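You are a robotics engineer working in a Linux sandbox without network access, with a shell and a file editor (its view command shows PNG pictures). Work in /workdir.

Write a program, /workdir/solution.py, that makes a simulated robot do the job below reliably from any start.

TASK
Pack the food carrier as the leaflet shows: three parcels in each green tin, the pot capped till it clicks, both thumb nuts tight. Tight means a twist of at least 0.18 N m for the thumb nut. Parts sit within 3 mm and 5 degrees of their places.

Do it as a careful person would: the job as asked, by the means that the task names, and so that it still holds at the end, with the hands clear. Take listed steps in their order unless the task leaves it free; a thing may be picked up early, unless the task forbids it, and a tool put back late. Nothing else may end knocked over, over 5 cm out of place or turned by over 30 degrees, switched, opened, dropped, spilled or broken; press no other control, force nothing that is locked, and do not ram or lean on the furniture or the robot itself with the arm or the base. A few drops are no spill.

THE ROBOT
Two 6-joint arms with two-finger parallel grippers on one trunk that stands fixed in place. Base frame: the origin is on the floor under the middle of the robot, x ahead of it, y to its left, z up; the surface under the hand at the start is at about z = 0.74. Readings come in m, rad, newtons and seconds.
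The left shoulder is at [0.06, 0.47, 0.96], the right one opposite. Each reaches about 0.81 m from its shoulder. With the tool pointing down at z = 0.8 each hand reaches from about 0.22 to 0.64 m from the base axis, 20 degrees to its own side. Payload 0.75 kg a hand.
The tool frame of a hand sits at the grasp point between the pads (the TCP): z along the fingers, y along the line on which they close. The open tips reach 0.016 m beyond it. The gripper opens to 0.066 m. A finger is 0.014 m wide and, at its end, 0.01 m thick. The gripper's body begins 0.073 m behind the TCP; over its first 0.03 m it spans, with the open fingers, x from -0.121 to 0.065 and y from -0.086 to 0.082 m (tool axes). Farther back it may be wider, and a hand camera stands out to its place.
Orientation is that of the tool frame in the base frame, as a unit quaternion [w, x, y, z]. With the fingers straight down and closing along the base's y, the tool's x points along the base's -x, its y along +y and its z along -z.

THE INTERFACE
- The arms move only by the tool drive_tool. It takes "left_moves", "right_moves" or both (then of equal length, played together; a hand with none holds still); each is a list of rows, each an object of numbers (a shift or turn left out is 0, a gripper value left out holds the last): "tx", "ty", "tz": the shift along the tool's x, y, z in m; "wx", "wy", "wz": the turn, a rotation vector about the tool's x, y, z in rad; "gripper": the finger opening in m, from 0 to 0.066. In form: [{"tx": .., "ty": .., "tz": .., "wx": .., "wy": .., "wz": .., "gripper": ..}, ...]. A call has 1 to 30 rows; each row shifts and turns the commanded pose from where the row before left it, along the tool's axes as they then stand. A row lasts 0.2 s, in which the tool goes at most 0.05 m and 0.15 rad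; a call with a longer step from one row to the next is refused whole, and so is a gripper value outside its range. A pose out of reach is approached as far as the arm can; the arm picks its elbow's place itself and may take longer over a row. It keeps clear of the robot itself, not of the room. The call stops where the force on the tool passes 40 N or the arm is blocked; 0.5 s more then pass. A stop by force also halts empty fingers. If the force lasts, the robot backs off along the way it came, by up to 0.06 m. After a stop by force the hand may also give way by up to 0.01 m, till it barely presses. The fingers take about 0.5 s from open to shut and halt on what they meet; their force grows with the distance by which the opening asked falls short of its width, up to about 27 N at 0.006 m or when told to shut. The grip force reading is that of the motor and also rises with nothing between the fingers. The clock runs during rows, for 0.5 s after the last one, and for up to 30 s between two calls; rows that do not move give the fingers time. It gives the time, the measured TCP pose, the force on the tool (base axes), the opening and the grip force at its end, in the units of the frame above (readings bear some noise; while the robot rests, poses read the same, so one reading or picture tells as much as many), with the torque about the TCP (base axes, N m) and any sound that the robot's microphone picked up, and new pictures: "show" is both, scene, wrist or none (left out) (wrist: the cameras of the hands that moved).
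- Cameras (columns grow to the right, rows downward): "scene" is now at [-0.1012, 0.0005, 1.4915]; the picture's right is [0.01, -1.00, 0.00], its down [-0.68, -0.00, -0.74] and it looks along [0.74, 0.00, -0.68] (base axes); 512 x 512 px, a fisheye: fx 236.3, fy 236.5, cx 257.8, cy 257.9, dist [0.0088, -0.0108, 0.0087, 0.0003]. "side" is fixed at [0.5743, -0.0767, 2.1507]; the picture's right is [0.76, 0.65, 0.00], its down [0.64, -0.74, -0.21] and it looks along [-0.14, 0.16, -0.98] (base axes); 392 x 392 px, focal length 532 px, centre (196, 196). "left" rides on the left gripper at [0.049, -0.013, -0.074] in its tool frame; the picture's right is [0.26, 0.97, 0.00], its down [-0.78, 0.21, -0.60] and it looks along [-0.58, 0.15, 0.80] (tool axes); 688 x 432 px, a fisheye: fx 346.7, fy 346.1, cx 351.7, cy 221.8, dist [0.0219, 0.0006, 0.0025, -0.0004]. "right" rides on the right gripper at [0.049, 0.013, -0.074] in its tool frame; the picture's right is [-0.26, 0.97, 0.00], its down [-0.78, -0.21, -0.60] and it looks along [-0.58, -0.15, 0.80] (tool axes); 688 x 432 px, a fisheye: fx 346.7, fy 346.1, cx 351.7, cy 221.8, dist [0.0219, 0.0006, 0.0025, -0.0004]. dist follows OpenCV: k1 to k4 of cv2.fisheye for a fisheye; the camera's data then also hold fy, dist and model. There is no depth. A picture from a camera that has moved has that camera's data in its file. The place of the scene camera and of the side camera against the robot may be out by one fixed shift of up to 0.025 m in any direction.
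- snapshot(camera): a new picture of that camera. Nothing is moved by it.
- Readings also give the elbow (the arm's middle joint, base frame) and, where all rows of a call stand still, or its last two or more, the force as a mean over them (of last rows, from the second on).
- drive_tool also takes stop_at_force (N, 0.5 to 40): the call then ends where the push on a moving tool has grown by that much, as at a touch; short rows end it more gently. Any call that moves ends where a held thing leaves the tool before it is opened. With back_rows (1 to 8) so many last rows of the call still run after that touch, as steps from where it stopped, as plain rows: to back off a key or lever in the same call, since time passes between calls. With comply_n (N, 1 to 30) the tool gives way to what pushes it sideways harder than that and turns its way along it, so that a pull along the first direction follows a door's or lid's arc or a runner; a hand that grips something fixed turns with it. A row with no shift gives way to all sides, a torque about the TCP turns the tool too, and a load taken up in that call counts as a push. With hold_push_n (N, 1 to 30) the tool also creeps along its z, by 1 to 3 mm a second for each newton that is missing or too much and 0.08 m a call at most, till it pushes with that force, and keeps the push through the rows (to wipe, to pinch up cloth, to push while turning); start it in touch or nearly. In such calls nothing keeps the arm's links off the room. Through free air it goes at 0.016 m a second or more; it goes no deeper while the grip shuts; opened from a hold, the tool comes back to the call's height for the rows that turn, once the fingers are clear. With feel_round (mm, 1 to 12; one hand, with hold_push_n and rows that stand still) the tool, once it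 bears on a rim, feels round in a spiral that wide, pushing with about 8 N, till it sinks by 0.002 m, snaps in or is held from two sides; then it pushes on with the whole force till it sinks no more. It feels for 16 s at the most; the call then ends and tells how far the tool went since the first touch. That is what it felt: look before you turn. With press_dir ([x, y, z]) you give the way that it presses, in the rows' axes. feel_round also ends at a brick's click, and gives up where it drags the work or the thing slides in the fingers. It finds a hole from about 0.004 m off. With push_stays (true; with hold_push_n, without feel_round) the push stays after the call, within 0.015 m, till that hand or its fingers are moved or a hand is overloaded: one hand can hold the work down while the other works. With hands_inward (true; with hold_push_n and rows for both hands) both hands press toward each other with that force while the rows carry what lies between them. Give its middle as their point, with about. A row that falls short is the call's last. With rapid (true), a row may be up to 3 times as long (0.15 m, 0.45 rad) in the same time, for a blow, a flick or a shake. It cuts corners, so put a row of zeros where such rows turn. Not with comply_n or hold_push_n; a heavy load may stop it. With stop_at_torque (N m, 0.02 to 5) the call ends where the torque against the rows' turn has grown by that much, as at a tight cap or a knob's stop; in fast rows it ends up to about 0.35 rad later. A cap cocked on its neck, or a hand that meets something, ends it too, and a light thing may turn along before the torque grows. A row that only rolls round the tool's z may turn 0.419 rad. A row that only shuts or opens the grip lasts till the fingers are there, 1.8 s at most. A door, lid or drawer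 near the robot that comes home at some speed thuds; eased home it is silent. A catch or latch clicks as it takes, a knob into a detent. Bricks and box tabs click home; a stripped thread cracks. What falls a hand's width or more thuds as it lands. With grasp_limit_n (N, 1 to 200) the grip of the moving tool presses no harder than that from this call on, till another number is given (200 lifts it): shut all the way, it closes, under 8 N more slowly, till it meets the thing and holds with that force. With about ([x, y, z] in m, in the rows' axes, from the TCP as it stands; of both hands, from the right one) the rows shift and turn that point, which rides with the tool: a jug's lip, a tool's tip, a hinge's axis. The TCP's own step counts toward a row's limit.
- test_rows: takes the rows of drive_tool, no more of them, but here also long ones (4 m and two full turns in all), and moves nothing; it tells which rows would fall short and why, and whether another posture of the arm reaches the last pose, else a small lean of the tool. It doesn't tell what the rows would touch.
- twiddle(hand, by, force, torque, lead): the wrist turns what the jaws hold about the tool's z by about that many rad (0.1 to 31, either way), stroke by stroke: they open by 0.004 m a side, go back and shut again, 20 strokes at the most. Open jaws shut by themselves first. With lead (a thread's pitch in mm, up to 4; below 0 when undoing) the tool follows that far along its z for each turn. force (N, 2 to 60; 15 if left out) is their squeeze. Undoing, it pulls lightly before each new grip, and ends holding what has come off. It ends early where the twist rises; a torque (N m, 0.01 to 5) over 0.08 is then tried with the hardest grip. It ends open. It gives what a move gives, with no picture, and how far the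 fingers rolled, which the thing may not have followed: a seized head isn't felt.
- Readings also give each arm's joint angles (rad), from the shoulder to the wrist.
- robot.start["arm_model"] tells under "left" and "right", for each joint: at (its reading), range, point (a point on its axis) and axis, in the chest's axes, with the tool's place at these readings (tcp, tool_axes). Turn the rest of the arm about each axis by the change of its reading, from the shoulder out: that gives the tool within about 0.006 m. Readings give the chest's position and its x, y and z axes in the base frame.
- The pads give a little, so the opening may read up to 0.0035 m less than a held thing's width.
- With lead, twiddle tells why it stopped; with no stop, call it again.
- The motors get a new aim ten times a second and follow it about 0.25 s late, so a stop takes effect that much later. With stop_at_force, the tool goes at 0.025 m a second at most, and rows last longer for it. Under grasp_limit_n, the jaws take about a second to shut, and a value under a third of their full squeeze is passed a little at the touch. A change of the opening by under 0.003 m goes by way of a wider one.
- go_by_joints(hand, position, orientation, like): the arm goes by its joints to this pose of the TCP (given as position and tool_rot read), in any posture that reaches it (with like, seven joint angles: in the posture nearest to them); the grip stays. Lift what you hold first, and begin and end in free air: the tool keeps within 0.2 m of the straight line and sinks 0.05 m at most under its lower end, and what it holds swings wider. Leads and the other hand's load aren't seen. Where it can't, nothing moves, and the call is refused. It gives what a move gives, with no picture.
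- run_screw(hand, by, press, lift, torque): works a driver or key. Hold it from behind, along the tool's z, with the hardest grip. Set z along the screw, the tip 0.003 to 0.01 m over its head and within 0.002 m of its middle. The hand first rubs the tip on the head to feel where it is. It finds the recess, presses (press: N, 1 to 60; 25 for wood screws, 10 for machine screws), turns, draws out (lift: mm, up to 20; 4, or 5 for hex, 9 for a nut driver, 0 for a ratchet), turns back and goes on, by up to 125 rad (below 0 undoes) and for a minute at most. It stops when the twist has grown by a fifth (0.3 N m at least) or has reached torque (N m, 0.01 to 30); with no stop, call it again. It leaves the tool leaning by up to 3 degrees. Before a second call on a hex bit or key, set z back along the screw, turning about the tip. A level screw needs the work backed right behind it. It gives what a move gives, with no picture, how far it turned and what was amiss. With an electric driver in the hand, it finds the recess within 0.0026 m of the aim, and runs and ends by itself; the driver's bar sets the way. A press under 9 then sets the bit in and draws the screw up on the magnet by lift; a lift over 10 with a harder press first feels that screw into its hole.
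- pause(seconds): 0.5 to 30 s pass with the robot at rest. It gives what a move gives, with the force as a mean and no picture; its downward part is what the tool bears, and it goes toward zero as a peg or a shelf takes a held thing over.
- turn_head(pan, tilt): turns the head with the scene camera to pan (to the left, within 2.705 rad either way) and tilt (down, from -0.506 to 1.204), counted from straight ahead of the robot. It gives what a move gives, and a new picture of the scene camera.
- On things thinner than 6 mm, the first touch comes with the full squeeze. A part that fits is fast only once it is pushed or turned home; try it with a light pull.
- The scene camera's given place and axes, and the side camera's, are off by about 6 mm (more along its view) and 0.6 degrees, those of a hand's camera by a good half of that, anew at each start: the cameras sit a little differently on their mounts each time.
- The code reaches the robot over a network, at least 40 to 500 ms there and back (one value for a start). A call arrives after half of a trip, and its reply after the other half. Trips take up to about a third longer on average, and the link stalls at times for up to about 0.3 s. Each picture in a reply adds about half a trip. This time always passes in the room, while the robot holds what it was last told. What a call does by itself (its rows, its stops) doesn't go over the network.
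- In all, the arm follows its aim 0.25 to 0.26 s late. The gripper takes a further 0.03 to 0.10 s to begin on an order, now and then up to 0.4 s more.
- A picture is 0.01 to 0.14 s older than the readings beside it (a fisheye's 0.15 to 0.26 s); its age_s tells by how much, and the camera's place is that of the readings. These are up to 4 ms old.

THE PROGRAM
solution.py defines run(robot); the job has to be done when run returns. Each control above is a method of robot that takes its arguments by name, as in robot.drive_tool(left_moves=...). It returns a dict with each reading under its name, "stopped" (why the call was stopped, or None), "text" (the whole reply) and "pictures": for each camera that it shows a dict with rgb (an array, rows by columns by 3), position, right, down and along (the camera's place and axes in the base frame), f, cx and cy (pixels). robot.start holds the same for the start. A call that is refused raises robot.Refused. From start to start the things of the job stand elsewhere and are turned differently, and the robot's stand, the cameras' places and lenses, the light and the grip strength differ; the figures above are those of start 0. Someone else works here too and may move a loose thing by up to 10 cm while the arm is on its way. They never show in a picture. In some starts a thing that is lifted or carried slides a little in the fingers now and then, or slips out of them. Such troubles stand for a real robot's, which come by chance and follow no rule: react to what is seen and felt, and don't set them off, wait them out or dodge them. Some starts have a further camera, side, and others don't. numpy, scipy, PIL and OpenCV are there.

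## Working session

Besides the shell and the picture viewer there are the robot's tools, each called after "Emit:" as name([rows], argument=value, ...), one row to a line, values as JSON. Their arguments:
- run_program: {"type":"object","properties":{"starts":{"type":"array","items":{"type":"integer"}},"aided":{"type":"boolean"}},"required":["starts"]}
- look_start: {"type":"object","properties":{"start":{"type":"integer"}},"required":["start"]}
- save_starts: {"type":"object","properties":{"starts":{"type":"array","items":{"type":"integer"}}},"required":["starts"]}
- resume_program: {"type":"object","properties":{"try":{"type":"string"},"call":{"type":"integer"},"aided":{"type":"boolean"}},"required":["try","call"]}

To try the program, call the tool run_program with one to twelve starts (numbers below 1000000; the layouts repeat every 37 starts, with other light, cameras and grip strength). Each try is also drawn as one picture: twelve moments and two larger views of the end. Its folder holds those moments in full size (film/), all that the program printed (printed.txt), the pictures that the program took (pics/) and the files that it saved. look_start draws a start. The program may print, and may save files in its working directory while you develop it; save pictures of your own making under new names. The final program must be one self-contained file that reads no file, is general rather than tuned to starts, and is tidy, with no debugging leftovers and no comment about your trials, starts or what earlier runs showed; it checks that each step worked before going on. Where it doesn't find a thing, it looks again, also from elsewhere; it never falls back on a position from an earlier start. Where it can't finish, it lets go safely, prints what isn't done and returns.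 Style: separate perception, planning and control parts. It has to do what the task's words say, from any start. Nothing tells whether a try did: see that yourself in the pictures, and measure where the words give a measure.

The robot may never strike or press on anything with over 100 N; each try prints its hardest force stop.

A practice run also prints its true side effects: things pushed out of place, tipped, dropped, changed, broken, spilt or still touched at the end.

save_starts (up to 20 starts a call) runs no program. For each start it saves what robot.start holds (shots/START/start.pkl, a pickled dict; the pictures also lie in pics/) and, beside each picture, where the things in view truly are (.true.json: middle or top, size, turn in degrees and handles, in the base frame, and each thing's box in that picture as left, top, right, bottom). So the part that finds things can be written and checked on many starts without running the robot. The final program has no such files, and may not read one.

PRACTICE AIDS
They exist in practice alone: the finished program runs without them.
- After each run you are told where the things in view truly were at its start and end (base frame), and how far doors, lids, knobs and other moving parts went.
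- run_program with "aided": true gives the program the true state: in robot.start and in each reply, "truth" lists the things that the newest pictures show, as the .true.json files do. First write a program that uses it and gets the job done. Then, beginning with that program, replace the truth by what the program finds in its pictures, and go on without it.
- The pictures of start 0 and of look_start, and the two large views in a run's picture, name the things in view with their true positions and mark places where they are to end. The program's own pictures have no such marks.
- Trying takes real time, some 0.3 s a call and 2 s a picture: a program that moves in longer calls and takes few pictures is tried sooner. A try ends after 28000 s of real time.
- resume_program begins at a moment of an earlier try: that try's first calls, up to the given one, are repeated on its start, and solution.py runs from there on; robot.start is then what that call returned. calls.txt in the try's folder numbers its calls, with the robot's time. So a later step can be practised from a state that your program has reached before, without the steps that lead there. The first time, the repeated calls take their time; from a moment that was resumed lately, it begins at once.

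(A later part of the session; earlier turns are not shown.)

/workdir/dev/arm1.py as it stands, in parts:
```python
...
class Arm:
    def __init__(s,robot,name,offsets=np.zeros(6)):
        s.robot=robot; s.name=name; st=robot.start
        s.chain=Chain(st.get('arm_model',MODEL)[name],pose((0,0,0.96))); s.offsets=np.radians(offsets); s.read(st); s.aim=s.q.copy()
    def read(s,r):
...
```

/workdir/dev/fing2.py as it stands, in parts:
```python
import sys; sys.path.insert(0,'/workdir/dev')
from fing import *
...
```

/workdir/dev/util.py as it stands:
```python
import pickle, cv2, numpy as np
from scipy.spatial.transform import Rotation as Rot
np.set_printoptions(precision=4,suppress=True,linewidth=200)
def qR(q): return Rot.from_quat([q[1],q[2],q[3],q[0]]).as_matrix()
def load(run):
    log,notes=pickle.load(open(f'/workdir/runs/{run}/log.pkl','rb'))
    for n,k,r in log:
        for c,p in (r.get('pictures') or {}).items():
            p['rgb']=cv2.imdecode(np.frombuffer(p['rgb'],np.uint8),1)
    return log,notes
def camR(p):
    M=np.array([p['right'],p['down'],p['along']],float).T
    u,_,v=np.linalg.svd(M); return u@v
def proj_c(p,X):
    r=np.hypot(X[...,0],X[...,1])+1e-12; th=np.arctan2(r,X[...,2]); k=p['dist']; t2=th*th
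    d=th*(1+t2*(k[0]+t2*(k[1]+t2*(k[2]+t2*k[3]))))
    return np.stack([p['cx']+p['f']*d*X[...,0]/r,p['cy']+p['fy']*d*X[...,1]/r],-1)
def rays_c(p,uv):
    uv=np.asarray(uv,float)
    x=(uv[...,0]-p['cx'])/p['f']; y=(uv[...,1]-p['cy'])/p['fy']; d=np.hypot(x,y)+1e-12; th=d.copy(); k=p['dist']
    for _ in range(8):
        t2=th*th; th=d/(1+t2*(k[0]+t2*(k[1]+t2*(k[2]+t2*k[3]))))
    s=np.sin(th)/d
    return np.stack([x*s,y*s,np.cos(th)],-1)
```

Emit:
run_program(starts=[0,1,2,4,5,7,9,10,13,16,17,19], aided=true)

```text
start 0: the program ran to its end; ended at 123 s after 55 calls; force stops 0; side effects: none; picture: runs/009_start0/film.png
truly, at the start (base frame, m): carrier frame middle [0.296, 0.281, 0.809], turned -85.0 degrees; ribbed tin middle [0.272, 0.543, 0.759], turned -92.0 degrees; steamed leaf parcel middle [0.254, 0.042, 0.753], turned -117.0 degrees; steamed leaf parcel middle [0.344, 0.043, 0.753], turned 21.0 degrees; steamed leaf parcel middle [0.514, -0.208, 0.749], turned 55.0 degrees; ribbed tin middle [0.51, 0.54, 0.759], turned -168.0 degrees; steamed leaf parcel middle [0.433, -0.254, 0.749], turned -77.0 degrees; steamed leaf parcel middle [0.262, -0.232, 0.749], turned -134.0 degrees; steamed leaf parcel middle [0.523, -0.105, 0.749], turned 131.0 degrees; sauce tin middle [0.464, 0.313, 0.759], turned -90.0 degrees; chilli paste pot middle [0.617, -0.115, 0.753], turned -65.0 degrees; carrier lid middle [0.486, 0.075, 0.762], turned -90.0 degrees; pot cap middle [0.315, -0.14, 0.745], turned -17.0 degrees; thumb nut middle [0.412, -0.138, 0.748], turned 94.0 degrees; thumb nut middle [0.442, -0.092, 0.748], turned -108.0 degrees; parcel tray middle [0.293, 0.043, 0.745], turned -95.0 degrees
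truly, at the end (base frame, m): carrier frame middle [0.296, 0.281, 0.809], turned -85.0 degrees; ribbed tin middle [0.272, 0.543, 0.759], turned -92.0 degrees; steamed leaf parcel middle [0.254, 0.042, 0.753], turned -117.0 degrees; steamed leaf parcel middle [0.344, 0.043, 0.753], turned 21.0 degrees; steamed leaf parcel middle [0.514, -0.208, 0.749], turned 55.0 degrees; ribbed tin middle [0.51, 0.54, 0.759], turned -168.0 degrees; steamed leaf parcel middle [0.433, -0.254, 0.749], turned -77.0 degrees; steamed leaf parcel middle [0.262, -0.232, 0.749], turned -134.0 degrees; steamed leaf parcel middle [0.523, -0.105, 0.749], turned 131.0 degrees; sauce tin middle [0.464, 0.313, 0.759], turned -90.0 degrees; chilli paste pot middle [0.617, -0.115, 0.753], turned -65.0 degrees; carrier lid middle [0.486, 0.075, 0.762], turned -90.0 degrees; pot cap middle [0.315, -0.14, 0.745], turned -17.0 degrees; thumb nut middle [0.412, -0.138, 0.748], turned 94.0 degrees; thumb nut middle [0.442, -0.092, 0.748], turned -108.0 degrees; parcel tray middle [0.293, 0.043, 0.745], turned -95.0 degrees
[ 0.4  -0.08  0.96] right hand would fall short: row 4, 5, 6 (row 4: joint 6 at its end (1 is at the shoulder); short by 0.005 m and 0.14 rad; another posture of the arm reaches the last pose)
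[ 0.32 -0.03  1.02] right hand would fall short: row 4, 5, 6, 7, 8 (row 4: joint 6 at its end (1 is at the shoulder); short by 0.006 m and 0.122 rad; another posture of the arm reaches the last pose)
no ik [0.27268983 0.17537667 0.99748928]
no ik [ 0.60352104 -0.12359072  0.8575416 ]

start 1: the program crashed; ended at 0 s after 0 calls; force stops 0; side effects: none; picture: runs/009_start1/film.png
truly, at the start (base frame, m): carrier frame middle [0.27, 0.296, 0.809], turned -98.0 degrees; ribbed tin middle [0.274, 0.513, 0.759], turned -99.0 degrees; steamed leaf parcel middle [0.226, 0.088, 0.753], turned -84.0 degrees; steamed leaf parcel middle [0.286, 0.091, 0.753], turned -91.0 degrees; steamed leaf parcel middle [0.335, 0.073, 0.753], turned -88.0 degrees; ribbed tin middle [0.479, 0.567, 0.759], turned -14.0 degrees; steamed leaf parcel middle [0.231, -0.006, 0.753], turned -90.0 degrees; steamed leaf parcel middle [0.291, -0.002, 0.753], turned -83.0 degrees; steamed leaf parcel middle [0.569, -0.091, 0.749], turned -132.0 degrees; sauce tin middle [0.442, 0.334, 0.759], turned -89.0 degrees; chilli paste pot middle [0.354, -0.235, 0.753], turned 172.0 degrees; carrier lid middle [0.479, 0.059, 0.762], turned -90.0 degrees; pot cap middle [0.317, -0.147, 0.745], turned -98.0 degrees; thumb nut middle [0.444, -0.081, 0.748], turned -121.0 degrees; thumb nut middle [0.518, -0.171, 0.748], turned -75.0 degrees; parcel tray middle [0.288, 0.045, 0.745], turned -87.0 degrees
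truly, at the end (base frame, m): carrier frame middle [0.27, 0.296, 0.809], turned -98.0 degrees; ribbed tin middle [0.274, 0.513, 0.759], turned -99.0 degrees; steamed leaf parcel middle [0.226, 0.088, 0.753], turned -84.0 degrees; steamed leaf parcel middle [0.286, 0.091, 0.753], turned -91.0 degrees; steamed leaf parcel middle [0.335, 0.073, 0.753], turned -88.0 degrees; ribbed tin middle [0.479, 0.567, 0.759], turned -14.0 degrees; steamed leaf parcel middle [0.231, -0.006, 0.753], turned -90.0 degrees; steamed leaf parcel middle [0.291, -0.002, 0.753], turned -83.0 degrees; steamed leaf parcel middle [0.569, -0.091, 0.749], turned -132.0 degrees; sauce tin middle [0.442, 0.334, 0.759], turned -89.0 degrees; chilli paste pot middle [0.354, -0.235, 0.753], turned 172.0 degrees; carrier lid middle [0.479, 0.059, 0.762], turned -90.0 degrees; pot cap middle [0.317, -0.147, 0.745], turned -98.0 degrees; thumb nut middle [0.444, -0.081, 0.748], turned -121.0 degrees; thumb nut middle [0.518, -0.171, 0.748], turned -75.0 degrees; parcel tray middle [0.288, 0.045, 0.745], turned -87.0 degrees
Traceback (most recent call last):
  File "solution.py", line 213, in run
    try: body(robot)
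         ~~~~^^^^^^^
  File "solution.py", line 222, in body
    if A.pose[2,3]<1.0: A.go(at_height(A.pose,1.02))
                        ~~~~^^^^^^^^^^^^^^^^^^^^^^^^
  File "solution.py", line 199, in go
    rows,s.aim=s.rows(goals,step); rows+=[{} for _ in range(rest)]
                                   ^^^^^^^^^^^^^^^^^^^^^^^^^^^^^^^
TypeError: unsupported operand type(s) for +=: 'NoneType' and 'list'

start 2: the program ran to its end; ended at 111 s after 55 calls; force stops 0; side effects: none; picture: runs/009_start2/film.png
truly, at the start (base frame, m): carrier frame middle [0.384, 0.146, 0.809], turned -94.0 degrees; ribbed tin middle [0.396, 0.463, 0.759], turned -93.0 degrees; steamed leaf parcel middle [0.339, -0.023, 0.753], turned -87.0 degrees; steamed leaf parcel middle [0.323, -0.237, 0.749], turned -67.0 degrees; steamed leaf parcel middle [0.408, -0.025, 0.753], turned -17.0 degrees; ribbed tin middle [0.608, 0.484, 0.759], turned 110.0 degrees; steamed leaf parcel middle [0.339, -0.117, 0.753], turned -93.0 degrees; steamed leaf parcel middle [0.395, -0.098, 0.753], turned -74.0 degrees; steamed leaf parcel middle [0.666, -0.173, 0.749], turned -49.0 degrees; sauce tin middle [0.559, 0.183, 0.759], turned 86.0 degrees; chilli paste pot middle [0.504, -0.348, 0.753], turned 112.0 degrees; carrier lid middle [0.586, -0.025, 0.762], turned -90.0 degrees; pot cap middle [0.423, -0.245, 0.745], turned -64.0 degrees; thumb nut middle [0.569, -0.177, 0.748], turned -85.0 degrees; thumb nut middle [0.339, -0.362, 0.748], turned -35.0 degrees; parcel tray middle [0.399, -0.07, 0.745], turned -90.0 degrees
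truly, at the end (base frame, m): carrier frame middle [0.384, 0.146, 0.809], turned -94.0 degrees; ribbed tin middle [0.396, 0.463, 0.759], turned -93.0 degrees; steamed leaf parcel middle [0.339, -0.023, 0.753], turned -87.0 degrees; steamed leaf parcel middle [0.323, -0.237, 0.749], turned -67.0 degrees; steamed leaf parcel middle [0.408, -0.025, 0.753], turned -17.0 degrees; ribbed tin middle [0.608, 0.484, 0.759], turned 110.0 degrees; steamed leaf parcel middle [0.339, -0.117, 0.753], turned -93.0 degrees; steamed leaf parcel middle [0.395, -0.098, 0.753], turned -74.0 degrees; steamed leaf parcel middle [0.666, -0.173, 0.749], turned -49.0 degrees; sauce tin middle [0.559, 0.183, 0.759], turned 86.0 degrees; chilli paste pot middle [0.504, -0.348, 0.753], turned 112.0 degrees; carrier lid middle [0.586, -0.025, 0.762], turned -90.0 degrees; pot cap middle [0.423, -0.245, 0.745], turned -64.0 degrees; thumb nut middle [0.569, -0.177, 0.748], turned -85.0 degrees; thumb nut middle [0.339, -0.362, 0.748], turned -35.0 degrees; leaflet middle [0.751, 0.12, 0.873], turned -90.0 degrees
[ 0.4  -0.08  0.96] right hand would fall short: row 4, 5, 6 (row 4: joint 6 at its end (1 is at the shoulder); short by 0.004 m and 0.14 rad; another posture of the arm reaches the last pose)
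[ 0.32 -0.03  1.02] right hand would fall short: row 4, 5, 6, 7, 8 (row 4: joint 6 at its end (1 is at the shoulder); short by 0.006 m and 0.122 rad; another posture of the arm reaches the last pose)
[ 0.32409399 -0.36777007  0.8525416 ] right hand would fall short: row 5, 6, 7, 8, 9, 10, 15, 16, 17, 18, 19, 20 (row 5: joint 6 at its end (1 is at the shoulder); short by 0.018 m and 0.663 rad; another posture of the arm reaches the last pose)
[ 0.48858742 -0.35223499  0.8575416 ] right hand would fall short: row 5, 6, 7, 8, 9, 10, 15, 16, 17, 18, 19, 20 (row 5: joint 6 at its end (1 is at the shoulder); short by 0.03 m and 0.681 rad; another posture of the arm reaches the last pose)
no ik [ 0.54607476 -0.025       0.93232008]

start 4: the program ran to its end; ended at 113 s after 54 calls; force stops 0; side effects: none; picture: runs/009_start4/film.png
truly, at the start (base frame, m): carrier frame middle [0.396, 0.203, 0.809], turned -98.0 degrees; ribbed tin middle [0.358, 0.432, 0.759], turned -94.0 degrees; steamed leaf parcel middle [0.346, -0.09, 0.753], turned 94.0 degrees; steamed leaf parcel middle [0.399, -0.023, 0.753], turned -94.0 degrees; steamed leaf parcel middle [0.459, -0.023, 0.753], turned -88.0 degrees; ribbed tin middle [0.551, 0.465, 0.759], turned -6.0 degrees; steamed leaf parcel middle [0.536, -0.182, 0.749], turned -102.0 degrees; steamed leaf parcel middle [0.457, -0.238, 0.749], turned -79.0 degrees; steamed leaf parcel middle [0.348, -0.354, 0.749], turned 71.0 degrees; sauce tin middle [0.564, 0.195, 0.759], turned -90.0 degrees; chilli paste pot middle [0.328, -0.216, 0.753], turned -95.0 degrees; carrier lid middle [0.586, -0.025, 0.762], turned -90.0 degrees; pot cap middle [0.664, -0.28, 0.745], turned 171.0 degrees; thumb nut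 middle [0.607, -0.208, 0.748], turned -89.0 degrees; thumb nut middle [0.447, -0.338, 0.748], turned 70.0 degrees; parcel tray middle [0.399, -0.07, 0.745], turned -90.0 degrees
truly, at the end (base frame, m): carrier frame middle [0.396, 0.203, 0.809], turned -98.0 degrees; ribbed tin middle [0.358, 0.432, 0.759], turned -94.0 degrees; steamed leaf parcel middle [0.346, -0.09, 0.753], turned 94.0 degrees; steamed leaf parcel middle [0.399, -0.023, 0.753], turned -94.0 degrees; steamed leaf parcel middle [0.459, -0.023, 0.753], turned -88.0 degrees; ribbed tin middle [0.551, 0.465, 0.759], turned -6.0 degrees; steamed leaf parcel middle [0.536, -0.182, 0.749], turned -102.0 degrees; steamed leaf parcel middle [0.457, -0.238, 0.749], turned -79.0 degrees; steamed leaf parcel middle [0.348, -0.354, 0.749], turned 71.0 degrees; sauce tin middle [0.564, 0.195, 0.759], turned -90.0 degrees; chilli paste pot middle [0.328, -0.216, 0.753], turned -95.0 degrees; carrier lid middle [0.586, -0.025, 0.762], turned -90.0 degrees; pot cap middle [0.664, -0.28, 0.745], turned 171.0 degrees; thumb nut middle [0.607, -0.208, 0.748], turned -89.0 degrees; thumb nut middle [0.447, -0.338, 0.748], turned 70.0 degrees; leaflet middle [0.751, 0.12, 0.873], turned -90.0 degrees
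[ 0.4  -0.08  0.96] right hand would fall short: row 4, 5, 6 (row 4: joint 6 at its end (1 is at the shoulder); short by 0.005 m and 0.14 rad; another posture of the arm reaches the last pose)
[ 0.32 -0.03  1.02] right hand would fall short: row 4, 5, 6, 7, 8 (row 4: joint 6 at its end (1 is at the shoulder); short by 0.006 m and 0.122 rad; another posture of the arm reaches the last pose)
no ik [ 0.64875277 -0.28479631  0.8495416 ]
no ik [ 0.54607476 -0.025       0.93232008]

start 5: the program ran to its end; ended at 119 s after 52 calls; force stops 0; side effects: none; picture: runs/009_start5/film.png
truly, at the start (base frame, m): carrier frame middle [0.327, 0.251, 0.809], turned -80.0 degrees; ribbed tin middle [0.347, 0.475, 0.759], turned -81.0 degrees; steamed leaf parcel middle [0.501, -0.113, 0.749], turned -26.0 degrees; steamed leaf parcel middle [0.35, -0.276, 0.749], turned 42.0 degrees; steamed leaf parcel middle [0.375, 0.015, 0.753], turned 174.0 degrees; ribbed tin middle [0.59, 0.52, 0.759], turned -73.0 degrees; steamed leaf parcel middle [0.396, -0.071, 0.753], turned 58.0 degrees; steamed leaf parcel middle [0.433, -0.309, 0.749], turned -47.0 degrees; steamed leaf parcel middle [0.573, -0.284, 0.749], turned -13.0 degrees; sauce tin middle [0.507, 0.237, 0.759], turned -85.0 degrees; chilli paste pot middle [0.436, -0.195, 0.753], turned 17.0 degrees; carrier lid middle [0.536, 0.025, 0.762], turned -90.0 degrees; pot cap middle [0.311, -0.181, 0.745], turned 169.0 degrees; thumb nut middle [0.651, -0.089, 0.748], turned -89.0 degrees; thumb nut middle [0.435, 0.114, 0.748], turned 6.0 degrees; parcel tray middle [0.349, -0.02, 0.745], turned -90.0 degrees
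truly, at the end (base frame, m): carrier frame middle [0.327, 0.251, 0.809], turned -80.0 degrees; ribbed tin middle [0.347, 0.475, 0.759], turned -81.0 degrees; steamed leaf parcel middle [0.501, -0.113, 0.749], turned -26.0 degrees; steamed leaf parcel middle [0.35, -0.276, 0.749], turned 42.0 degrees; steamed leaf parcel middle [0.375, 0.015, 0.753], turned 174.0 degrees; ribbed tin middle [0.59, 0.52, 0.759], turned -73.0 degrees; steamed leaf parcel middle [0.396, -0.071, 0.753], turned 58.0 degrees; steamed leaf parcel middle [0.433, -0.309, 0.749], turned -47.0 degrees; steamed leaf parcel middle [0.573, -0.284, 0.749], turned -13.0 degrees; sauce tin middle [0.507, 0.237, 0.759], turned -85.0 degrees; chilli paste pot middle [0.436, -0.195, 0.753], turned 17.0 degrees; carrier lid middle [0.536, 0.025, 0.762], turned -90.0 degrees; pot cap middle [0.311, -0.181, 0.745], turned 169.0 degrees; thumb nut middle [0.651, -0.089, 0.748], turned -89.0 degrees; thumb nut middle [0.435, 0.114, 0.748], turned 6.0 degrees; leaflet middle [0.701, 0.17, 0.873], turned -90.0 degrees
[ 0.4  -0.08  0.96] right hand would fall short: row 4, 5, 6 (row 4: joint 6 at its end (1 is at the shoulder); short by 0.004 m and 0.14 rad; another posture of the arm reaches the last pose)
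[ 0.32 -0.03  1.02] right hand would fall short: row 4, 5, 6, 7, 8 (row 4: joint 6 at its end (1 is at the shoulder); short by 0.006 m and 0.122 rad; another posture of the arm reaches the last pose)
no ik [0.29842077 0.14667896 0.99748928]
[ 0.42209906 -0.29731017  0.8535416 ] right hand would fall short: row 6, 7, 8, 9, 10, 11, 12, 13, 17, 18, 19, 20 (row 6: joint 6 at its end (1 is at the shoulder); short by 0.031 m and 0.332 rad; another posture of the arm reaches the last pose)
no ik [ 0.63756584 -0.0976606   0.8525416 ]
no ik [0.49607476 0.025      0.93232008]

start 7: the program ran to its end; ended at 113 s after 55 calls; force stops 0; side effects: none; picture: runs/009_start7/film.png
truly, at the start (base frame, m): carrier frame middle [0.281, 0.345, 0.809], turned -101.0 degrees; ribbed tin middle [0.261, 0.565, 0.759], turned -83.0 degrees; steamed leaf parcel middle [0.313, -0.009, 0.753], turned -75.0 degrees; steamed leaf parcel middle [0.305, 0.197, 0.749], turned 155.0 degrees; steamed leaf parcel middle [0.328, 0.107, 0.753], turned 57.0 degrees; ribbed tin middle [0.479, 0.598, 0.759], turned 168.0 degrees; steamed leaf parcel middle [0.243, -0.008, 0.753], turned -88.0 degrees; steamed leaf parcel middle [0.371, -0.011, 0.753], turned 84.0 degrees; steamed leaf parcel middle [0.537, -0.012, 0.749], turned 150.0 degrees; sauce tin middle [0.469, 0.395, 0.759], turned -89.0 degrees; chilli paste pot middle [0.471, -0.179, 0.753], turned -87.0 degrees; carrier lid middle [0.486, 0.125, 0.762], turned -90.0 degrees; pot cap middle [0.309, -0.198, 0.745], turned -85.0 degrees; thumb nut middle [0.465, -0.11, 0.748], turned -156.0 degrees; thumb nut middle [0.561, -0.104, 0.748], turned 171.0 degrees; press spindle middle [0.454, -0.475, 0.773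], turned -90.0 degrees
truly, at the end (base frame, m): carrier frame middle [0.281, 0.345, 0.809], turned -101.0 degrees; ribbed tin middle [0.261, 0.565, 0.759], turned -83.0 degrees; steamed leaf parcel middle [0.313, -0.009, 0.753], turned -75.0 degrees; steamed leaf parcel middle [0.305, 0.197, 0.749], turned 155.0 degrees; steamed leaf parcel middle [0.328, 0.107, 0.753], turned 57.0 degrees; ribbed tin middle [0.479, 0.598, 0.759], turned 168.0 degrees; steamed leaf parcel middle [0.243, -0.008, 0.753], turned -88.0 degrees; steamed leaf parcel middle [0.371, -0.011, 0.753], turned 84.0 degrees; steamed leaf parcel middle [0.537, -0.012, 0.749], turned 150.0 degrees; sauce tin middle [0.469, 0.395, 0.759], turned -89.0 degrees; chilli paste pot middle [0.471, -0.179, 0.753], turned -87.0 degrees; carrier lid middle [0.486, 0.125, 0.762], turned -90.0 degrees; pot cap middle [0.309, -0.198, 0.745], turned -85.0 degrees; thumb nut middle [0.465, -0.11, 0.748], turned -156.0 degrees; thumb nut middle [0.561, -0.104, 0.748], turned 171.0 degrees; parcel tray middle [0.299, 0.044, 0.745], turned -85.0 degrees
[ 0.4  -0.08  0.96] right hand would fall short: row 4, 5, 6 (row 4: joint 6 at its end (1 is at the shoulder); short by 0.005 m and 0.14 rad; another posture of the arm reaches the last pose)
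[ 0.32 -0.03  1.02] right hand would fall short: row 4, 5, 6, 7, 8 (row 4: joint 6 at its end (1 is at the shoulder); short by 0.006 m and 0.122 rad; another posture of the arm reaches the last pose)
no ik [0.26189803 0.23853514 0.99748928]
no ik [ 0.5231576  -0.00400809  0.8535416 ]

start 9: the program ran to its end; ended at 128 s after 54 calls; force stops 0; side effects: none; picture: runs/009_start9/film.png
truly, at the start (base frame, m): carrier frame middle [0.325, 0.107, 0.809], turned -85.0 degrees; ribbed tin middle [0.321, 0.347, 0.759], turned -84.0 degrees; steamed leaf parcel middle [0.289, -0.107, 0.753], turned -86.0 degrees; steamed leaf parcel middle [0.349, -0.106, 0.753], turned -93.0 degrees; steamed leaf parcel middle [0.409, -0.105, 0.753], turned -87.0 degrees; ribbed tin middle [0.59, 0.413, 0.759], turned -139.0 degrees; steamed leaf parcel middle [0.452, -0.322, 0.749], turned 90.0 degrees; steamed leaf parcel middle [0.322, -0.216, 0.753], turned -28.0 degrees; steamed leaf parcel middle [0.41, -0.199, 0.753], turned -91.0 degrees; sauce tin middle [0.494, 0.198, 0.759], turned -90.0 degrees; chilli paste pot middle [0.286, -0.317, 0.753], turned 48.0 degrees; carrier lid middle [0.536, -0.075, 0.762], turned -90.0 degrees; pot cap middle [0.67, -0.258, 0.745], turned 84.0 degrees; thumb nut middle [0.529, -0.196, 0.748], turned 63.0 degrees; thumb nut middle [0.384, -0.39, 0.748], turned 157.0 degrees; parcel tray middle [0.349, -0.153, 0.745], turned -89.0 degrees
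truly, at the end (base frame, m): carrier frame middle [0.325, 0.107, 0.809], turned -85.0 degrees; ribbed tin middle [0.321, 0.347, 0.759], turned -84.0 degrees; steamed leaf parcel middle [0.289, -0.107, 0.753], turned -86.0 degrees; steamed leaf parcel middle [0.349, -0.106, 0.753], turned -93.0 degrees; steamed leaf parcel middle [0.409, -0.105, 0.753], turned -87.0 degrees; ribbed tin middle [0.59, 0.413, 0.759], turned -139.0 degrees; steamed leaf parcel middle [0.452, -0.322, 0.749], turned 90.0 degrees; steamed leaf parcel middle [0.322, -0.216, 0.753], turned -28.0 degrees; steamed leaf parcel middle [0.41, -0.199, 0.753], turned -91.0 degrees; sauce tin middle [0.494, 0.198, 0.759], turned -90.0 degrees; chilli paste pot middle [0.286, -0.317, 0.753], turned 48.0 degrees; carrier lid middle [0.536, -0.075, 0.762], turned -90.0 degrees; pot cap middle [0.67, -0.258, 0.745], turned 84.0 degrees; thumb nut middle [0.529, -0.196, 0.748], turned 63.0 degrees; thumb nut middle [0.384, -0.39, 0.748], turned 157.0 degrees; leaflet middle [0.701, 0.07, 0.873], turned -90.0 degrees
[ 0.4  -0.08  0.96] right hand would fall short: row 4, 5, 6 (row 4: joint 6 at its end (1 is at the shoulder); short by 0.005 m and 0.14 rad; another posture of the arm reaches the last pose)
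[ 0.32 -0.03  1.02] right hand would fall short: row 4, 5, 6, 7, 8 (row 4: joint 6 at its end (1 is at the shoulder); short by 0.006 m and 0.122 rad; another posture of the arm reaches the last pose)
no ik [ 0.65490199 -0.26324718  0.8495416 ]
no ik [ 0.49607476 -0.075       0.93232008]

start 10: the program ran to its end; ended at 113 s after 53 calls; force stops 0; side effects: none; picture: runs/009_start10/film.png
truly, at the start (base frame, m): carrier frame middle [0.375, 0.319, 0.809], turned -88.0 degrees; ribbed tin middle [0.409, 0.57, 0.759], turned -90.0 degrees; steamed leaf parcel middle [0.334, 0.113, 0.753], turned -94.0 degrees; steamed leaf parcel middle [0.393, 0.106, 0.753], turned -101.0 degrees; steamed leaf parcel middle [0.453, 0.099, 0.753], turned -95.0 degrees; ribbed tin middle [0.615, 0.61, 0.759], turned -112.0 degrees; steamed leaf parcel middle [0.356, 0.02, 0.753], turned 43.0 degrees; steamed leaf parcel middle [0.542, -0.031, 0.749], turned -12.0 degrees; steamed leaf parcel middle [0.641, -0.037, 0.749], turned -85.0 degrees; sauce tin middle [0.565, 0.352, 0.759], turned -88.0 degrees; chilli paste pot middle [0.342, -0.109, 0.753], turned 10.0 degrees; carrier lid middle [0.586, 0.125, 0.762], turned -90.0 degrees; pot cap middle [0.503, -0.148, 0.745], turned 22.0 degrees; thumb nut middle [0.657, -0.163, 0.748], turned -70.0 degrees; thumb nut middle [0.469, -0.217, 0.748], turned 156.0 degrees; parcel tray middle [0.388, 0.059, 0.745], turned -97.0 degrees
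truly, at the end (base frame, m): carrier frame middle [0.375, 0.319, 0.809], turned -88.0 degrees; ribbed tin middle [0.409, 0.57, 0.759], turned -90.0 degrees; steamed leaf parcel middle [0.334, 0.113, 0.753], turned -94.0 degrees; steamed leaf parcel middle [0.393, 0.106, 0.753], turned -101.0 degrees; steamed leaf parcel middle [0.453, 0.099, 0.753], turned -95.0 degrees; ribbed tin middle [0.615, 0.61, 0.759], turned -112.0 degrees; steamed leaf parcel middle [0.356, 0.02, 0.753], turned 43.0 degrees; steamed leaf parcel middle [0.542, -0.031, 0.749], turned -12.0 degrees; steamed leaf parcel middle [0.641, -0.037, 0.749], turned -85.0 degrees; sauce tin middle [0.565, 0.352, 0.759], turned -88.0 degrees; chilli paste pot middle [0.342, -0.109, 0.753], turned 10.0 degrees; carrier lid middle [0.586, 0.125, 0.762], turned -90.0 degrees; pot cap middle [0.503, -0.148, 0.745], turned 22.0 degrees; thumb nut middle [0.657, -0.163, 0.748], turned -70.0 degrees; thumb nut middle [0.469, -0.217, 0.748], turned 156.0 degrees; leaflet middle [0.751, 0.27, 0.873], turned -90.0 degrees
[ 0.4  -0.08  0.96] right hand would fall short: row 4, 5, 6 (row 4: joint 6 at its end (1 is at the shoulder); short by 0.005 m and 0.14 rad; another posture of the arm reaches the last pose)
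[ 0.32 -0.03  1.02] right hand would fall short: row 4, 5, 6, 7, 8 (row 4: joint 6 at its end (1 is at the shoulder); short by 0.006 m and 0.122 rad; another posture of the arm reaches the last pose)
no ik [0.34380226 0.21543189 0.99748928]
no ik [ 0.64239308 -0.052923    0.8535416 ]
no ik [0.54607476 0.125      0.93232008]

start 13: the program ran to its end; ended at 106 s after 50 calls; force stops 0; side effects: none; picture: runs/009_start13/film.png
truly, at the start (base frame, m): carrier frame middle [0.323, 0.262, 0.809], turned -83.0 degrees; ribbed tin middle [0.327, 0.547, 0.759], turned -93.0 degrees; steamed leaf parcel middle [0.349, 0.08, 0.753], turned 46.0 degrees; steamed leaf parcel middle [0.331, -0.153, 0.749], turned -110.0 degrees; steamed leaf parcel middle [0.641, -0.19, 0.749], turned -62.0 degrees; ribbed tin middle [0.562, 0.557, 0.759], turned 164.0 degrees; steamed leaf parcel middle [0.285, -0.012, 0.753], turned -94.0 degrees; steamed leaf parcel middle [0.345, -0.013, 0.753], turned -87.0 degrees; steamed leaf parcel middle [0.404, -0.015, 0.753], turned -93.0 degrees; sauce tin middle [0.504, 0.303, 0.759], turned -93.0 degrees; chilli paste pot middle [0.31, -0.257, 0.753], turned 36.0 degrees; carrier lid middle [0.536, 0.075, 0.762], turned -90.0 degrees; pot cap middle [0.505, -0.165, 0.745], turned -9.0 degrees; thumb nut middle [0.535, -0.063, 0.748], turned 129.0 degrees; thumb nut middle [0.436, -0.105, 0.748], turned -70.0 degrees; parcel tray middle [0.346, 0.034, 0.745], turned -91.0 degrees
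truly, at the end (base frame, m): carrier frame middle [0.323, 0.262, 0.809], turned -83.0 degrees; ribbed tin middle [0.327, 0.547, 0.759], turned -93.0 degrees; steamed leaf parcel middle [0.349, 0.08, 0.753], turned 46.0 degrees; steamed leaf parcel middle [0.331, -0.153, 0.749], turned -110.0 degrees; steamed leaf parcel middle [0.641, -0.19, 0.749], turned -62.0 degrees; ribbed tin middle [0.562, 0.557, 0.759], turned 164.0 degrees; steamed leaf parcel middle [0.285, -0.012, 0.753], turned -94.0 degrees; steamed leaf parcel middle [0.345, -0.013, 0.753], turned -87.0 degrees; steamed leaf parcel middle [0.404, -0.015, 0.753], turned -93.0 degrees; sauce tin middle [0.504, 0.303, 0.759], turned -93.0 degrees; chilli paste pot middle [0.31, -0.257, 0.753], turned 36.0 degrees; carrier lid middle [0.536, 0.075, 0.762], turned -90.0 degrees; pot cap middle [0.505, -0.165, 0.745], turned -9.0 degrees; thumb nut middle [0.535, -0.063, 0.748], turned 129.0 degrees; thumb nut middle [0.436, -0.105, 0.748], turned -70.0 degrees; leaflet middle [0.701, 0.22, 0.873], turned -90.0 degrees
[ 0.4  -0.08  0.96] right hand would fall short: row 4, 5, 6 (row 4: joint 6 at its end (1 is at the shoulder); short by 0.005 m and 0.14 rad; another posture of the arm reaches the last pose)
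[ 0.32 -0.03  1.02] right hand would fall short: row 4, 5, 6, 7, 8 (row 4: joint 6 at its end (1 is at the shoulder); short by 0.006 m and 0.122 rad; another posture of the arm reaches the last pose)
no ik [0.29543756 0.15740572 0.99748928]
no ik [ 0.63349605 -0.17588712  0.8535416 ]
no ik [0.49607476 0.075      0.93232008]

start 16: the program ran to its end; ended at 118 s after 56 calls; force stops 0; side effects: none; picture: runs/009_start16/film.png
truly, at the start (base frame, m): carrier frame middle [0.29, 0.214, 0.809], turned -98.0 degrees; ribbed tin middle [0.276, 0.422, 0.759], turned -91.0 degrees; steamed leaf parcel middle [0.246, -0.005, 0.753], turned -93.0 degrees; steamed leaf parcel middle [0.306, -0.011, 0.753], turned -100.0 degrees; steamed leaf parcel middle [0.45, -0.261, 0.749], turned -92.0 degrees; ribbed tin middle [0.52, 0.458, 0.759], turned -41.0 degrees; steamed leaf parcel middle [0.265, -0.092, 0.753], turned 144.0 degrees; steamed leaf parcel middle [0.593, -0.264, 0.749], turned 4.0 degrees; steamed leaf parcel middle [0.356, -0.111, 0.753], turned -98.0 degrees; sauce tin middle [0.47, 0.196, 0.759], turned -88.0 degrees; chilli paste pot middle [0.287, -0.216, 0.753], turned -174.0 degrees; carrier lid middle [0.486, -0.025, 0.762], turned -90.0 degrees; pot cap middle [0.369, -0.239, 0.745], turned -94.0 degrees; thumb nut middle [0.51, -0.204, 0.748], turned -14.0 degrees; thumb nut middle [0.298, -0.335, 0.748], turned -145.0 degrees; parcel tray middle [0.301, -0.058, 0.745], turned -96.0 degrees
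truly, at the end (base frame, m): carrier frame middle [0.29, 0.214, 0.809], turned -98.0 degrees; ribbed tin middle [0.276, 0.422, 0.759], turned -91.0 degrees; steamed leaf parcel middle [0.246, -0.005, 0.753], turned -93.0 degrees; steamed leaf parcel middle [0.306, -0.011, 0.753], turned -100.0 degrees; steamed leaf parcel middle [0.45, -0.261, 0.749], turned -92.0 degrees; ribbed tin middle [0.52, 0.458, 0.759], turned -41.0 degrees; steamed leaf parcel middle [0.265, -0.092, 0.753], turned 144.0 degrees; steamed leaf parcel middle [0.593, -0.264, 0.749], turned 4.0 degrees; steamed leaf parcel middle [0.356, -0.111, 0.753], turned -98.0 degrees; sauce tin middle [0.47, 0.196, 0.759], turned -88.0 degrees; chilli paste pot middle [0.287, -0.216, 0.753], turned -174.0 degrees; carrier lid middle [0.486, -0.025, 0.762], turned -90.0 degrees; pot cap middle [0.369, -0.239, 0.745], turned -94.0 degrees; thumb nut middle [0.51, -0.204, 0.748], turned -14.0 degrees; thumb nut middle [0.298, -0.335, 0.748], turned -145.0 degrees; leaflet middle [0.651, 0.12, 0.873], turned -90.0 degrees
[ 0.4  -0.08  0.96] right hand would fall short: row 4, 5, 6 (row 4: joint 6 at its end (1 is at the shoulder); short by 0.004 m and 0.14 rad; another posture of the arm reaches the last pose)
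[ 0.32 -0.03  1.02] right hand would fall short: row 4, 5, 6, 7, 8 (row 4: joint 6 at its end (1 is at the shoulder); short by 0.006 m and 0.122 rad; another posture of the arm reaches the last pose)
no ik [ 0.44607476 -0.025       0.93232008]

start 17: the program ran to its end; ended at 114 s after 55 calls; force stops 0; side effects: none; picture: runs/009_start17/film.png
truly, at the start (base frame, m): carrier frame middle [0.296, 0.161, 0.809], turned -84.0 degrees; ribbed tin middle [0.282, 0.422, 0.759], turned -108.0 degrees; steamed leaf parcel middle [0.245, -0.027, 0.753], turned -88.0 degrees; steamed leaf parcel middle [0.305, -0.028, 0.753], turned -95.0 degrees; steamed leaf parcel middle [0.365, -0.03, 0.753], turned -89.0 degrees; ribbed tin middle [0.499, 0.446, 0.759], turned -82.0 degrees; steamed leaf parcel middle [0.593, -0.231, 0.749], turned 25.0 degrees; steamed leaf parcel middle [0.32, -0.127, 0.753], turned -141.0 degrees; steamed leaf parcel middle [0.321, -0.313, 0.749], turned -175.0 degrees; sauce tin middle [0.464, 0.195, 0.759], turned -90.0 degrees; chilli paste pot middle [0.224, -0.239, 0.753], turned -62.0 degrees; carrier lid middle [0.486, -0.025, 0.762], turned -90.0 degrees; pot cap middle [0.33, -0.239, 0.745], turned 32.0 degrees; thumb nut middle [0.478, -0.251, 0.748], turned -83.0 degrees; thumb nut middle [0.387, -0.31, 0.748], turned -172.0 degrees; parcel tray middle [0.304, -0.075, 0.745], turned -91.0 degrees
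truly, at the end (base frame, m): carrier frame middle [0.296, 0.161, 0.809], turned -84.0 degrees; ribbed tin middle [0.282, 0.422, 0.759], turned -108.0 degrees; steamed leaf parcel middle [0.245, -0.027, 0.753], turned -88.0 degrees; steamed leaf parcel middle [0.305, -0.028, 0.753], turned -95.0 degrees; steamed leaf parcel middle [0.365, -0.03, 0.753], turned -89.0 degrees; ribbed tin middle [0.499, 0.446, 0.759], turned -82.0 degrees; steamed leaf parcel middle [0.593, -0.231, 0.749], turned 25.0 degrees; steamed leaf parcel middle [0.32, -0.127, 0.753], turned -141.0 degrees; steamed leaf parcel middle [0.321, -0.313, 0.749], turned -175.0 degrees; sauce tin middle [0.464, 0.195, 0.759], turned -90.0 degrees; chilli paste pot middle [0.224, -0.239, 0.753], turned -62.0 degrees; carrier lid middle [0.486, -0.025, 0.762], turned -90.0 degrees; pot cap middle [0.33, -0.239, 0.745], turned 32.0 degrees; thumb nut middle [0.478, -0.251, 0.748], turned -83.0 degrees; thumb nut middle [0.387, -0.31, 0.748], turned -172.0 degrees; leaflet middle [0.651, 0.12, 0.873], turned -90.0 degrees
[ 0.4  -0.08  0.96] right hand would fall short: row 4, 5, 6 (row 4: joint 6 at its end (1 is at the shoulder); short by 0.005 m and 0.14 rad; another posture of the arm reaches the last pose)
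[ 0.32 -0.03  1.02] right hand would fall short: row 4, 5, 6, 7, 8 (row 4: joint 6 at its end (1 is at the shoulder); short by 0.006 m and 0.122 rad; another posture of the arm reaches the last pose)
no ik [ 0.44607476 -0.025       0.93232008]

start 19: the program ran to its end; ended at 132 s after 58 calls; force stops 0; side effects: none; picture: runs/009_start19/film.png
truly, at the start (base frame, m): carrier frame middle [0.258, 0.231, 0.809], turned -90.0 degrees; ribbed tin middle [0.279, 0.512, 0.759], turned -90.0 degrees; steamed leaf parcel middle [0.23, 0.04, 0.753], turned -92.0 degrees; steamed leaf parcel middle [0.29, 0.035, 0.753], turned -99.0 degrees; steamed leaf parcel middle [0.569, -0.181, 0.749], turned 152.0 degrees; ribbed tin middle [0.511, 0.507, 0.759], turned 49.0 degrees; steamed leaf parcel middle [0.222, -0.054, 0.753], turned -98.0 degrees; steamed leaf parcel middle [0.341, -0.066, 0.753], turned 95.0 degrees; steamed leaf parcel middle [0.462, -0.193, 0.749], turned 75.0 degrees; sauce tin middle [0.436, 0.238, 0.759], turned -85.0 degrees; chilli paste pot middle [0.229, -0.26, 0.753], turned -151.0 degrees; carrier lid middle [0.477, 0.025, 0.762], turned -95.0 degrees; pot cap middle [0.291, -0.175, 0.745], turned -15.0 degrees; thumb nut middle [0.486, -0.274, 0.748], turned -143.0 degrees; thumb nut middle [0.37, -0.183, 0.748], turned 114.0 degrees; parcel tray middle [0.286, -0.012, 0.745], turned -95.0 degrees
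truly, at the end (base frame, m): carrier frame middle [0.258, 0.231, 0.809], turned -90.0 degrees; ribbed tin middle [0.279, 0.512, 0.759], turned -90.0 degrees; steamed leaf parcel middle [0.23, 0.04, 0.753], turned -92.0 degrees; steamed leaf parcel middle [0.29, 0.035, 0.753], turned -99.0 degrees; steamed leaf parcel middle [0.569, -0.181, 0.749], turned 152.0 degrees; ribbed tin middle [0.511, 0.507, 0.759], turned 49.0 degrees; steamed leaf parcel middle [0.222, -0.054, 0.753], turned -98.0 degrees; steamed leaf parcel middle [0.341, -0.066, 0.753], turned 95.0 degrees; steamed leaf parcel middle [0.462, -0.193, 0.749], turned 75.0 degrees; sauce tin middle [0.436, 0.238, 0.759], turned -85.0 degrees; chilli paste pot middle [0.229, -0.26, 0.753], turned -151.0 degrees; carrier lid middle [0.477, 0.025, 0.762], turned -95.0 degrees; pot cap middle [0.291, -0.175, 0.745], turned -15.0 degrees; thumb nut middle [0.486, -0.274, 0.748], turned -143.0 degrees; thumb nut middle [0.37, -0.183, 0.748], turned 114.0 degrees; leaflet middle [0.651, 0.17, 0.873], turned -90.0 degrees
[ 0.4  -0.08  0.96] right hand would fall short: row 4, 5, 6 (row 4: joint 6 at its end (1 is at the shoulder); short by 0.004 m and 0.14 rad; another posture of the arm reaches the last pose)
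[ 0.32 -0.03  1.02] right hand would fall short: row 4, 5, 6, 7, 8 (row 4: joint 6 at its end (1 is at the shoulder); short by 0.006 m and 0.122 rad; another posture of the arm reaches the last pose)
no ik [0.43722669 0.02847971 0.93232008]
```

```bash
cd /workdir; cat > /tmp/a.py <<'E'
import sys; sys.path.insert(0,'/workdir/dev')
from util import *
log,notes=load('009_start2')
print(log[0][2]['arm_model']['right'])
seen={}
for n,k,r in log:
    for t in r.get('truth') or []: seen[t['name']]=t
for t in seen.values():
    if t['name'].split()[-1] not in ('tin','parcel','nut','frame'): print(t)
ims=[]
for i,h,tag in notes:
    p=(log[i][2].get('pictures') or {}).get(h)
    if p:
        im=cv2.resize(p['rgb'][::-1,::-1,::-1],None,fx=.5,fy=.5,interpolation=cv2.INTER_AREA); cv2.putText(im,f'{i} {h} {tag}',(5,15),0,.5,(0,0,255)); ims.append(im)
while len(ims)%4: ims.append(ims[0]*0)
cv2.imwrite('v/a.png',np.vstack([np.hstack(ims[i:i+4]) for i in range(0,len(ims),4)]))
E
python3 /tmp/a.py
```

```text
{'at': [0.7395, 0.24243, 0.0, 1.38911, 0.00332, 1.52542, 0.73513], 'range': [[-3.05433, 3.05433], [-1.81514, 1.22173], [0.0, 0.0], [0.03491, 3.10669], [-3.05433, 3.05433], [-1.8326, 2.19911], [-3.05433, 3.05433]], 'point': [[0.06, -0.47, -0.0481], [0.06, -0.47, 0.0], [0.06, -0.47, 0.0], [0.1559, -0.3825, 0.2769], [0.3034, -0.248, 0.2648], [0.3771, -0.1807, 0.2587], [0.3757, -0.1815, 0.154]], 'axis': [[0.0, 0.0, 1.0], [-0.674, 0.7388, 0.0], [0.0, 0.0, 0.0], [-0.674, 0.7388, 0.0], [0.7374, 0.6727, -0.0606], [-0.6738, 0.7389, 0.0034], [-0.0135, -0.0078, -0.9999]], 'slides': [False, False, False, False, False, False, False], 'tcp': [0.3745, -0.1822, 0.059], 'tool_axes': [[-0.9999, -0.0034, 0.0128], [-0.0035, 1.0, -0.0078], [-0.0127, -0.0078, -0.9999]]}
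{'name': 'chilli paste pot', 'centre': [0.504, -0.348, 0.753], 'size': [0.048, 0.048, 0.026], 'yaw': 112.0, 'tilt': 0, 'foot_top_z': [0.74, 0.766]}
{'name': 'carrier lid', 'centre': [0.586, -0.025, 0.762], 'size': [0.177, 0.132, 0.044], 'yaw': -90.0, 'tilt': 0, 'foot_top_z': [0.74, 0.784]}
{'name': 'pot cap', 'centre': [0.423, -0.245, 0.745], 'size': [0.055, 0.055, 0.01], 'yaw': -64.0, 'tilt': 0, 'foot_top_z': [0.74, 0.75]}
{'name': 'parcel tray', 'centre': [0.399, -0.07, 0.745], 'size': [0.2, 0.185, 0.01], 'yaw': -90.0, 'tilt': 0, 'foot_top_z': [0.74, 0.75]}
{'name': 'press cradle', 'centre': [0.4, -0.49, 0.748], 'size': [0.138, 0.123, 0.017], 'yaw': -90.0, 'tilt': 0, 'foot_top_z': [0.74, 0.757]}
{'name': 'bean paste block', 'centre': [0.459, 0.705, 0.761], 'size': [0.042, 0.042, 0.034], 'yaw': -90.0, 'tilt': 0, 'foot_top_z': [0.744, 0.778]}
{'name': 'flower stamp', 'centre': [0.344, 0.695, 0.748], 'size': [0.047, 0.047, 0.016], 'yaw': -90.0, 'tilt': 0, 'foot_top_z': [0.74, 0.755]}
{'name': 'leaflet', 'centre': [0.751, 0.12, 0.873], 'size': [0.42, 0.193, 0.265], 'yaw': -90.0, 'tilt': 0, 'foot_top_z': [0.74, 1.005]}
```

View /workdir/v/a.png

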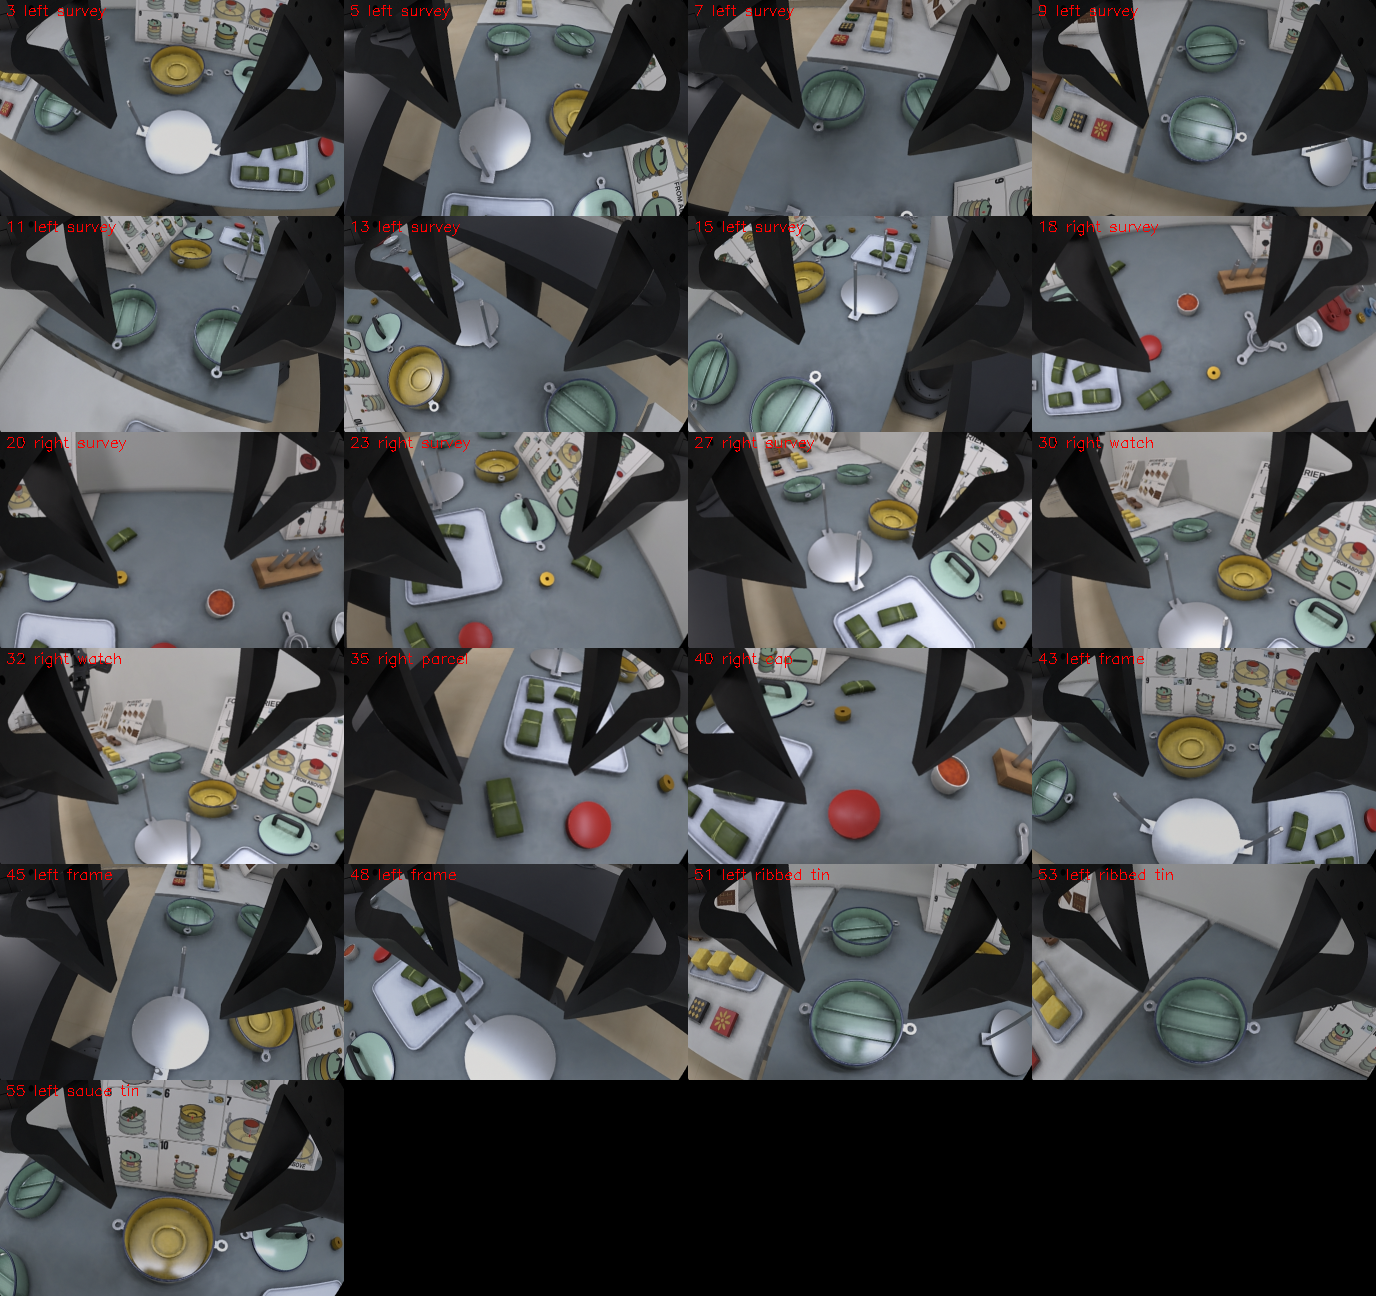

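```bash
cd /workdir; cat > /tmp/a.py <<'E'
import sys; sys.path.insert(0,'/workdir/dev')
from util import *
ims=[]
for s in (0,2,4,9,13,17):
    log,notes=load(f'009_start{s}')
    fr=[i for i,h,tag in notes if tag=='frame']
    im=log[fr[0]][2]['pictures']['left']['rgb'][::-1,::-1,::-1]
    ims.append(cv2.resize(im[230:432,130:610],None,fx=1.45,fy=1.45,interpolation=cv2.INTER_CUBIC))
    im=log[fr[1]][2]['pictures']['left']['rgb'][::-1,::-1,::-1]
    ims.append(cv2.resize(cv2.rotate(im[90:432,240:442].copy(),0),None,fx=1.45,fy=1.45,interpolation=cv2.INTER_CUBIC))
cv2.imwrite('v/a.png',np.vstack([np.hstack(ims[i:i+2]) for i in range(0,len(ims),2)]))
E
python3 /tmp/a.py
```

```text
(no output)
```

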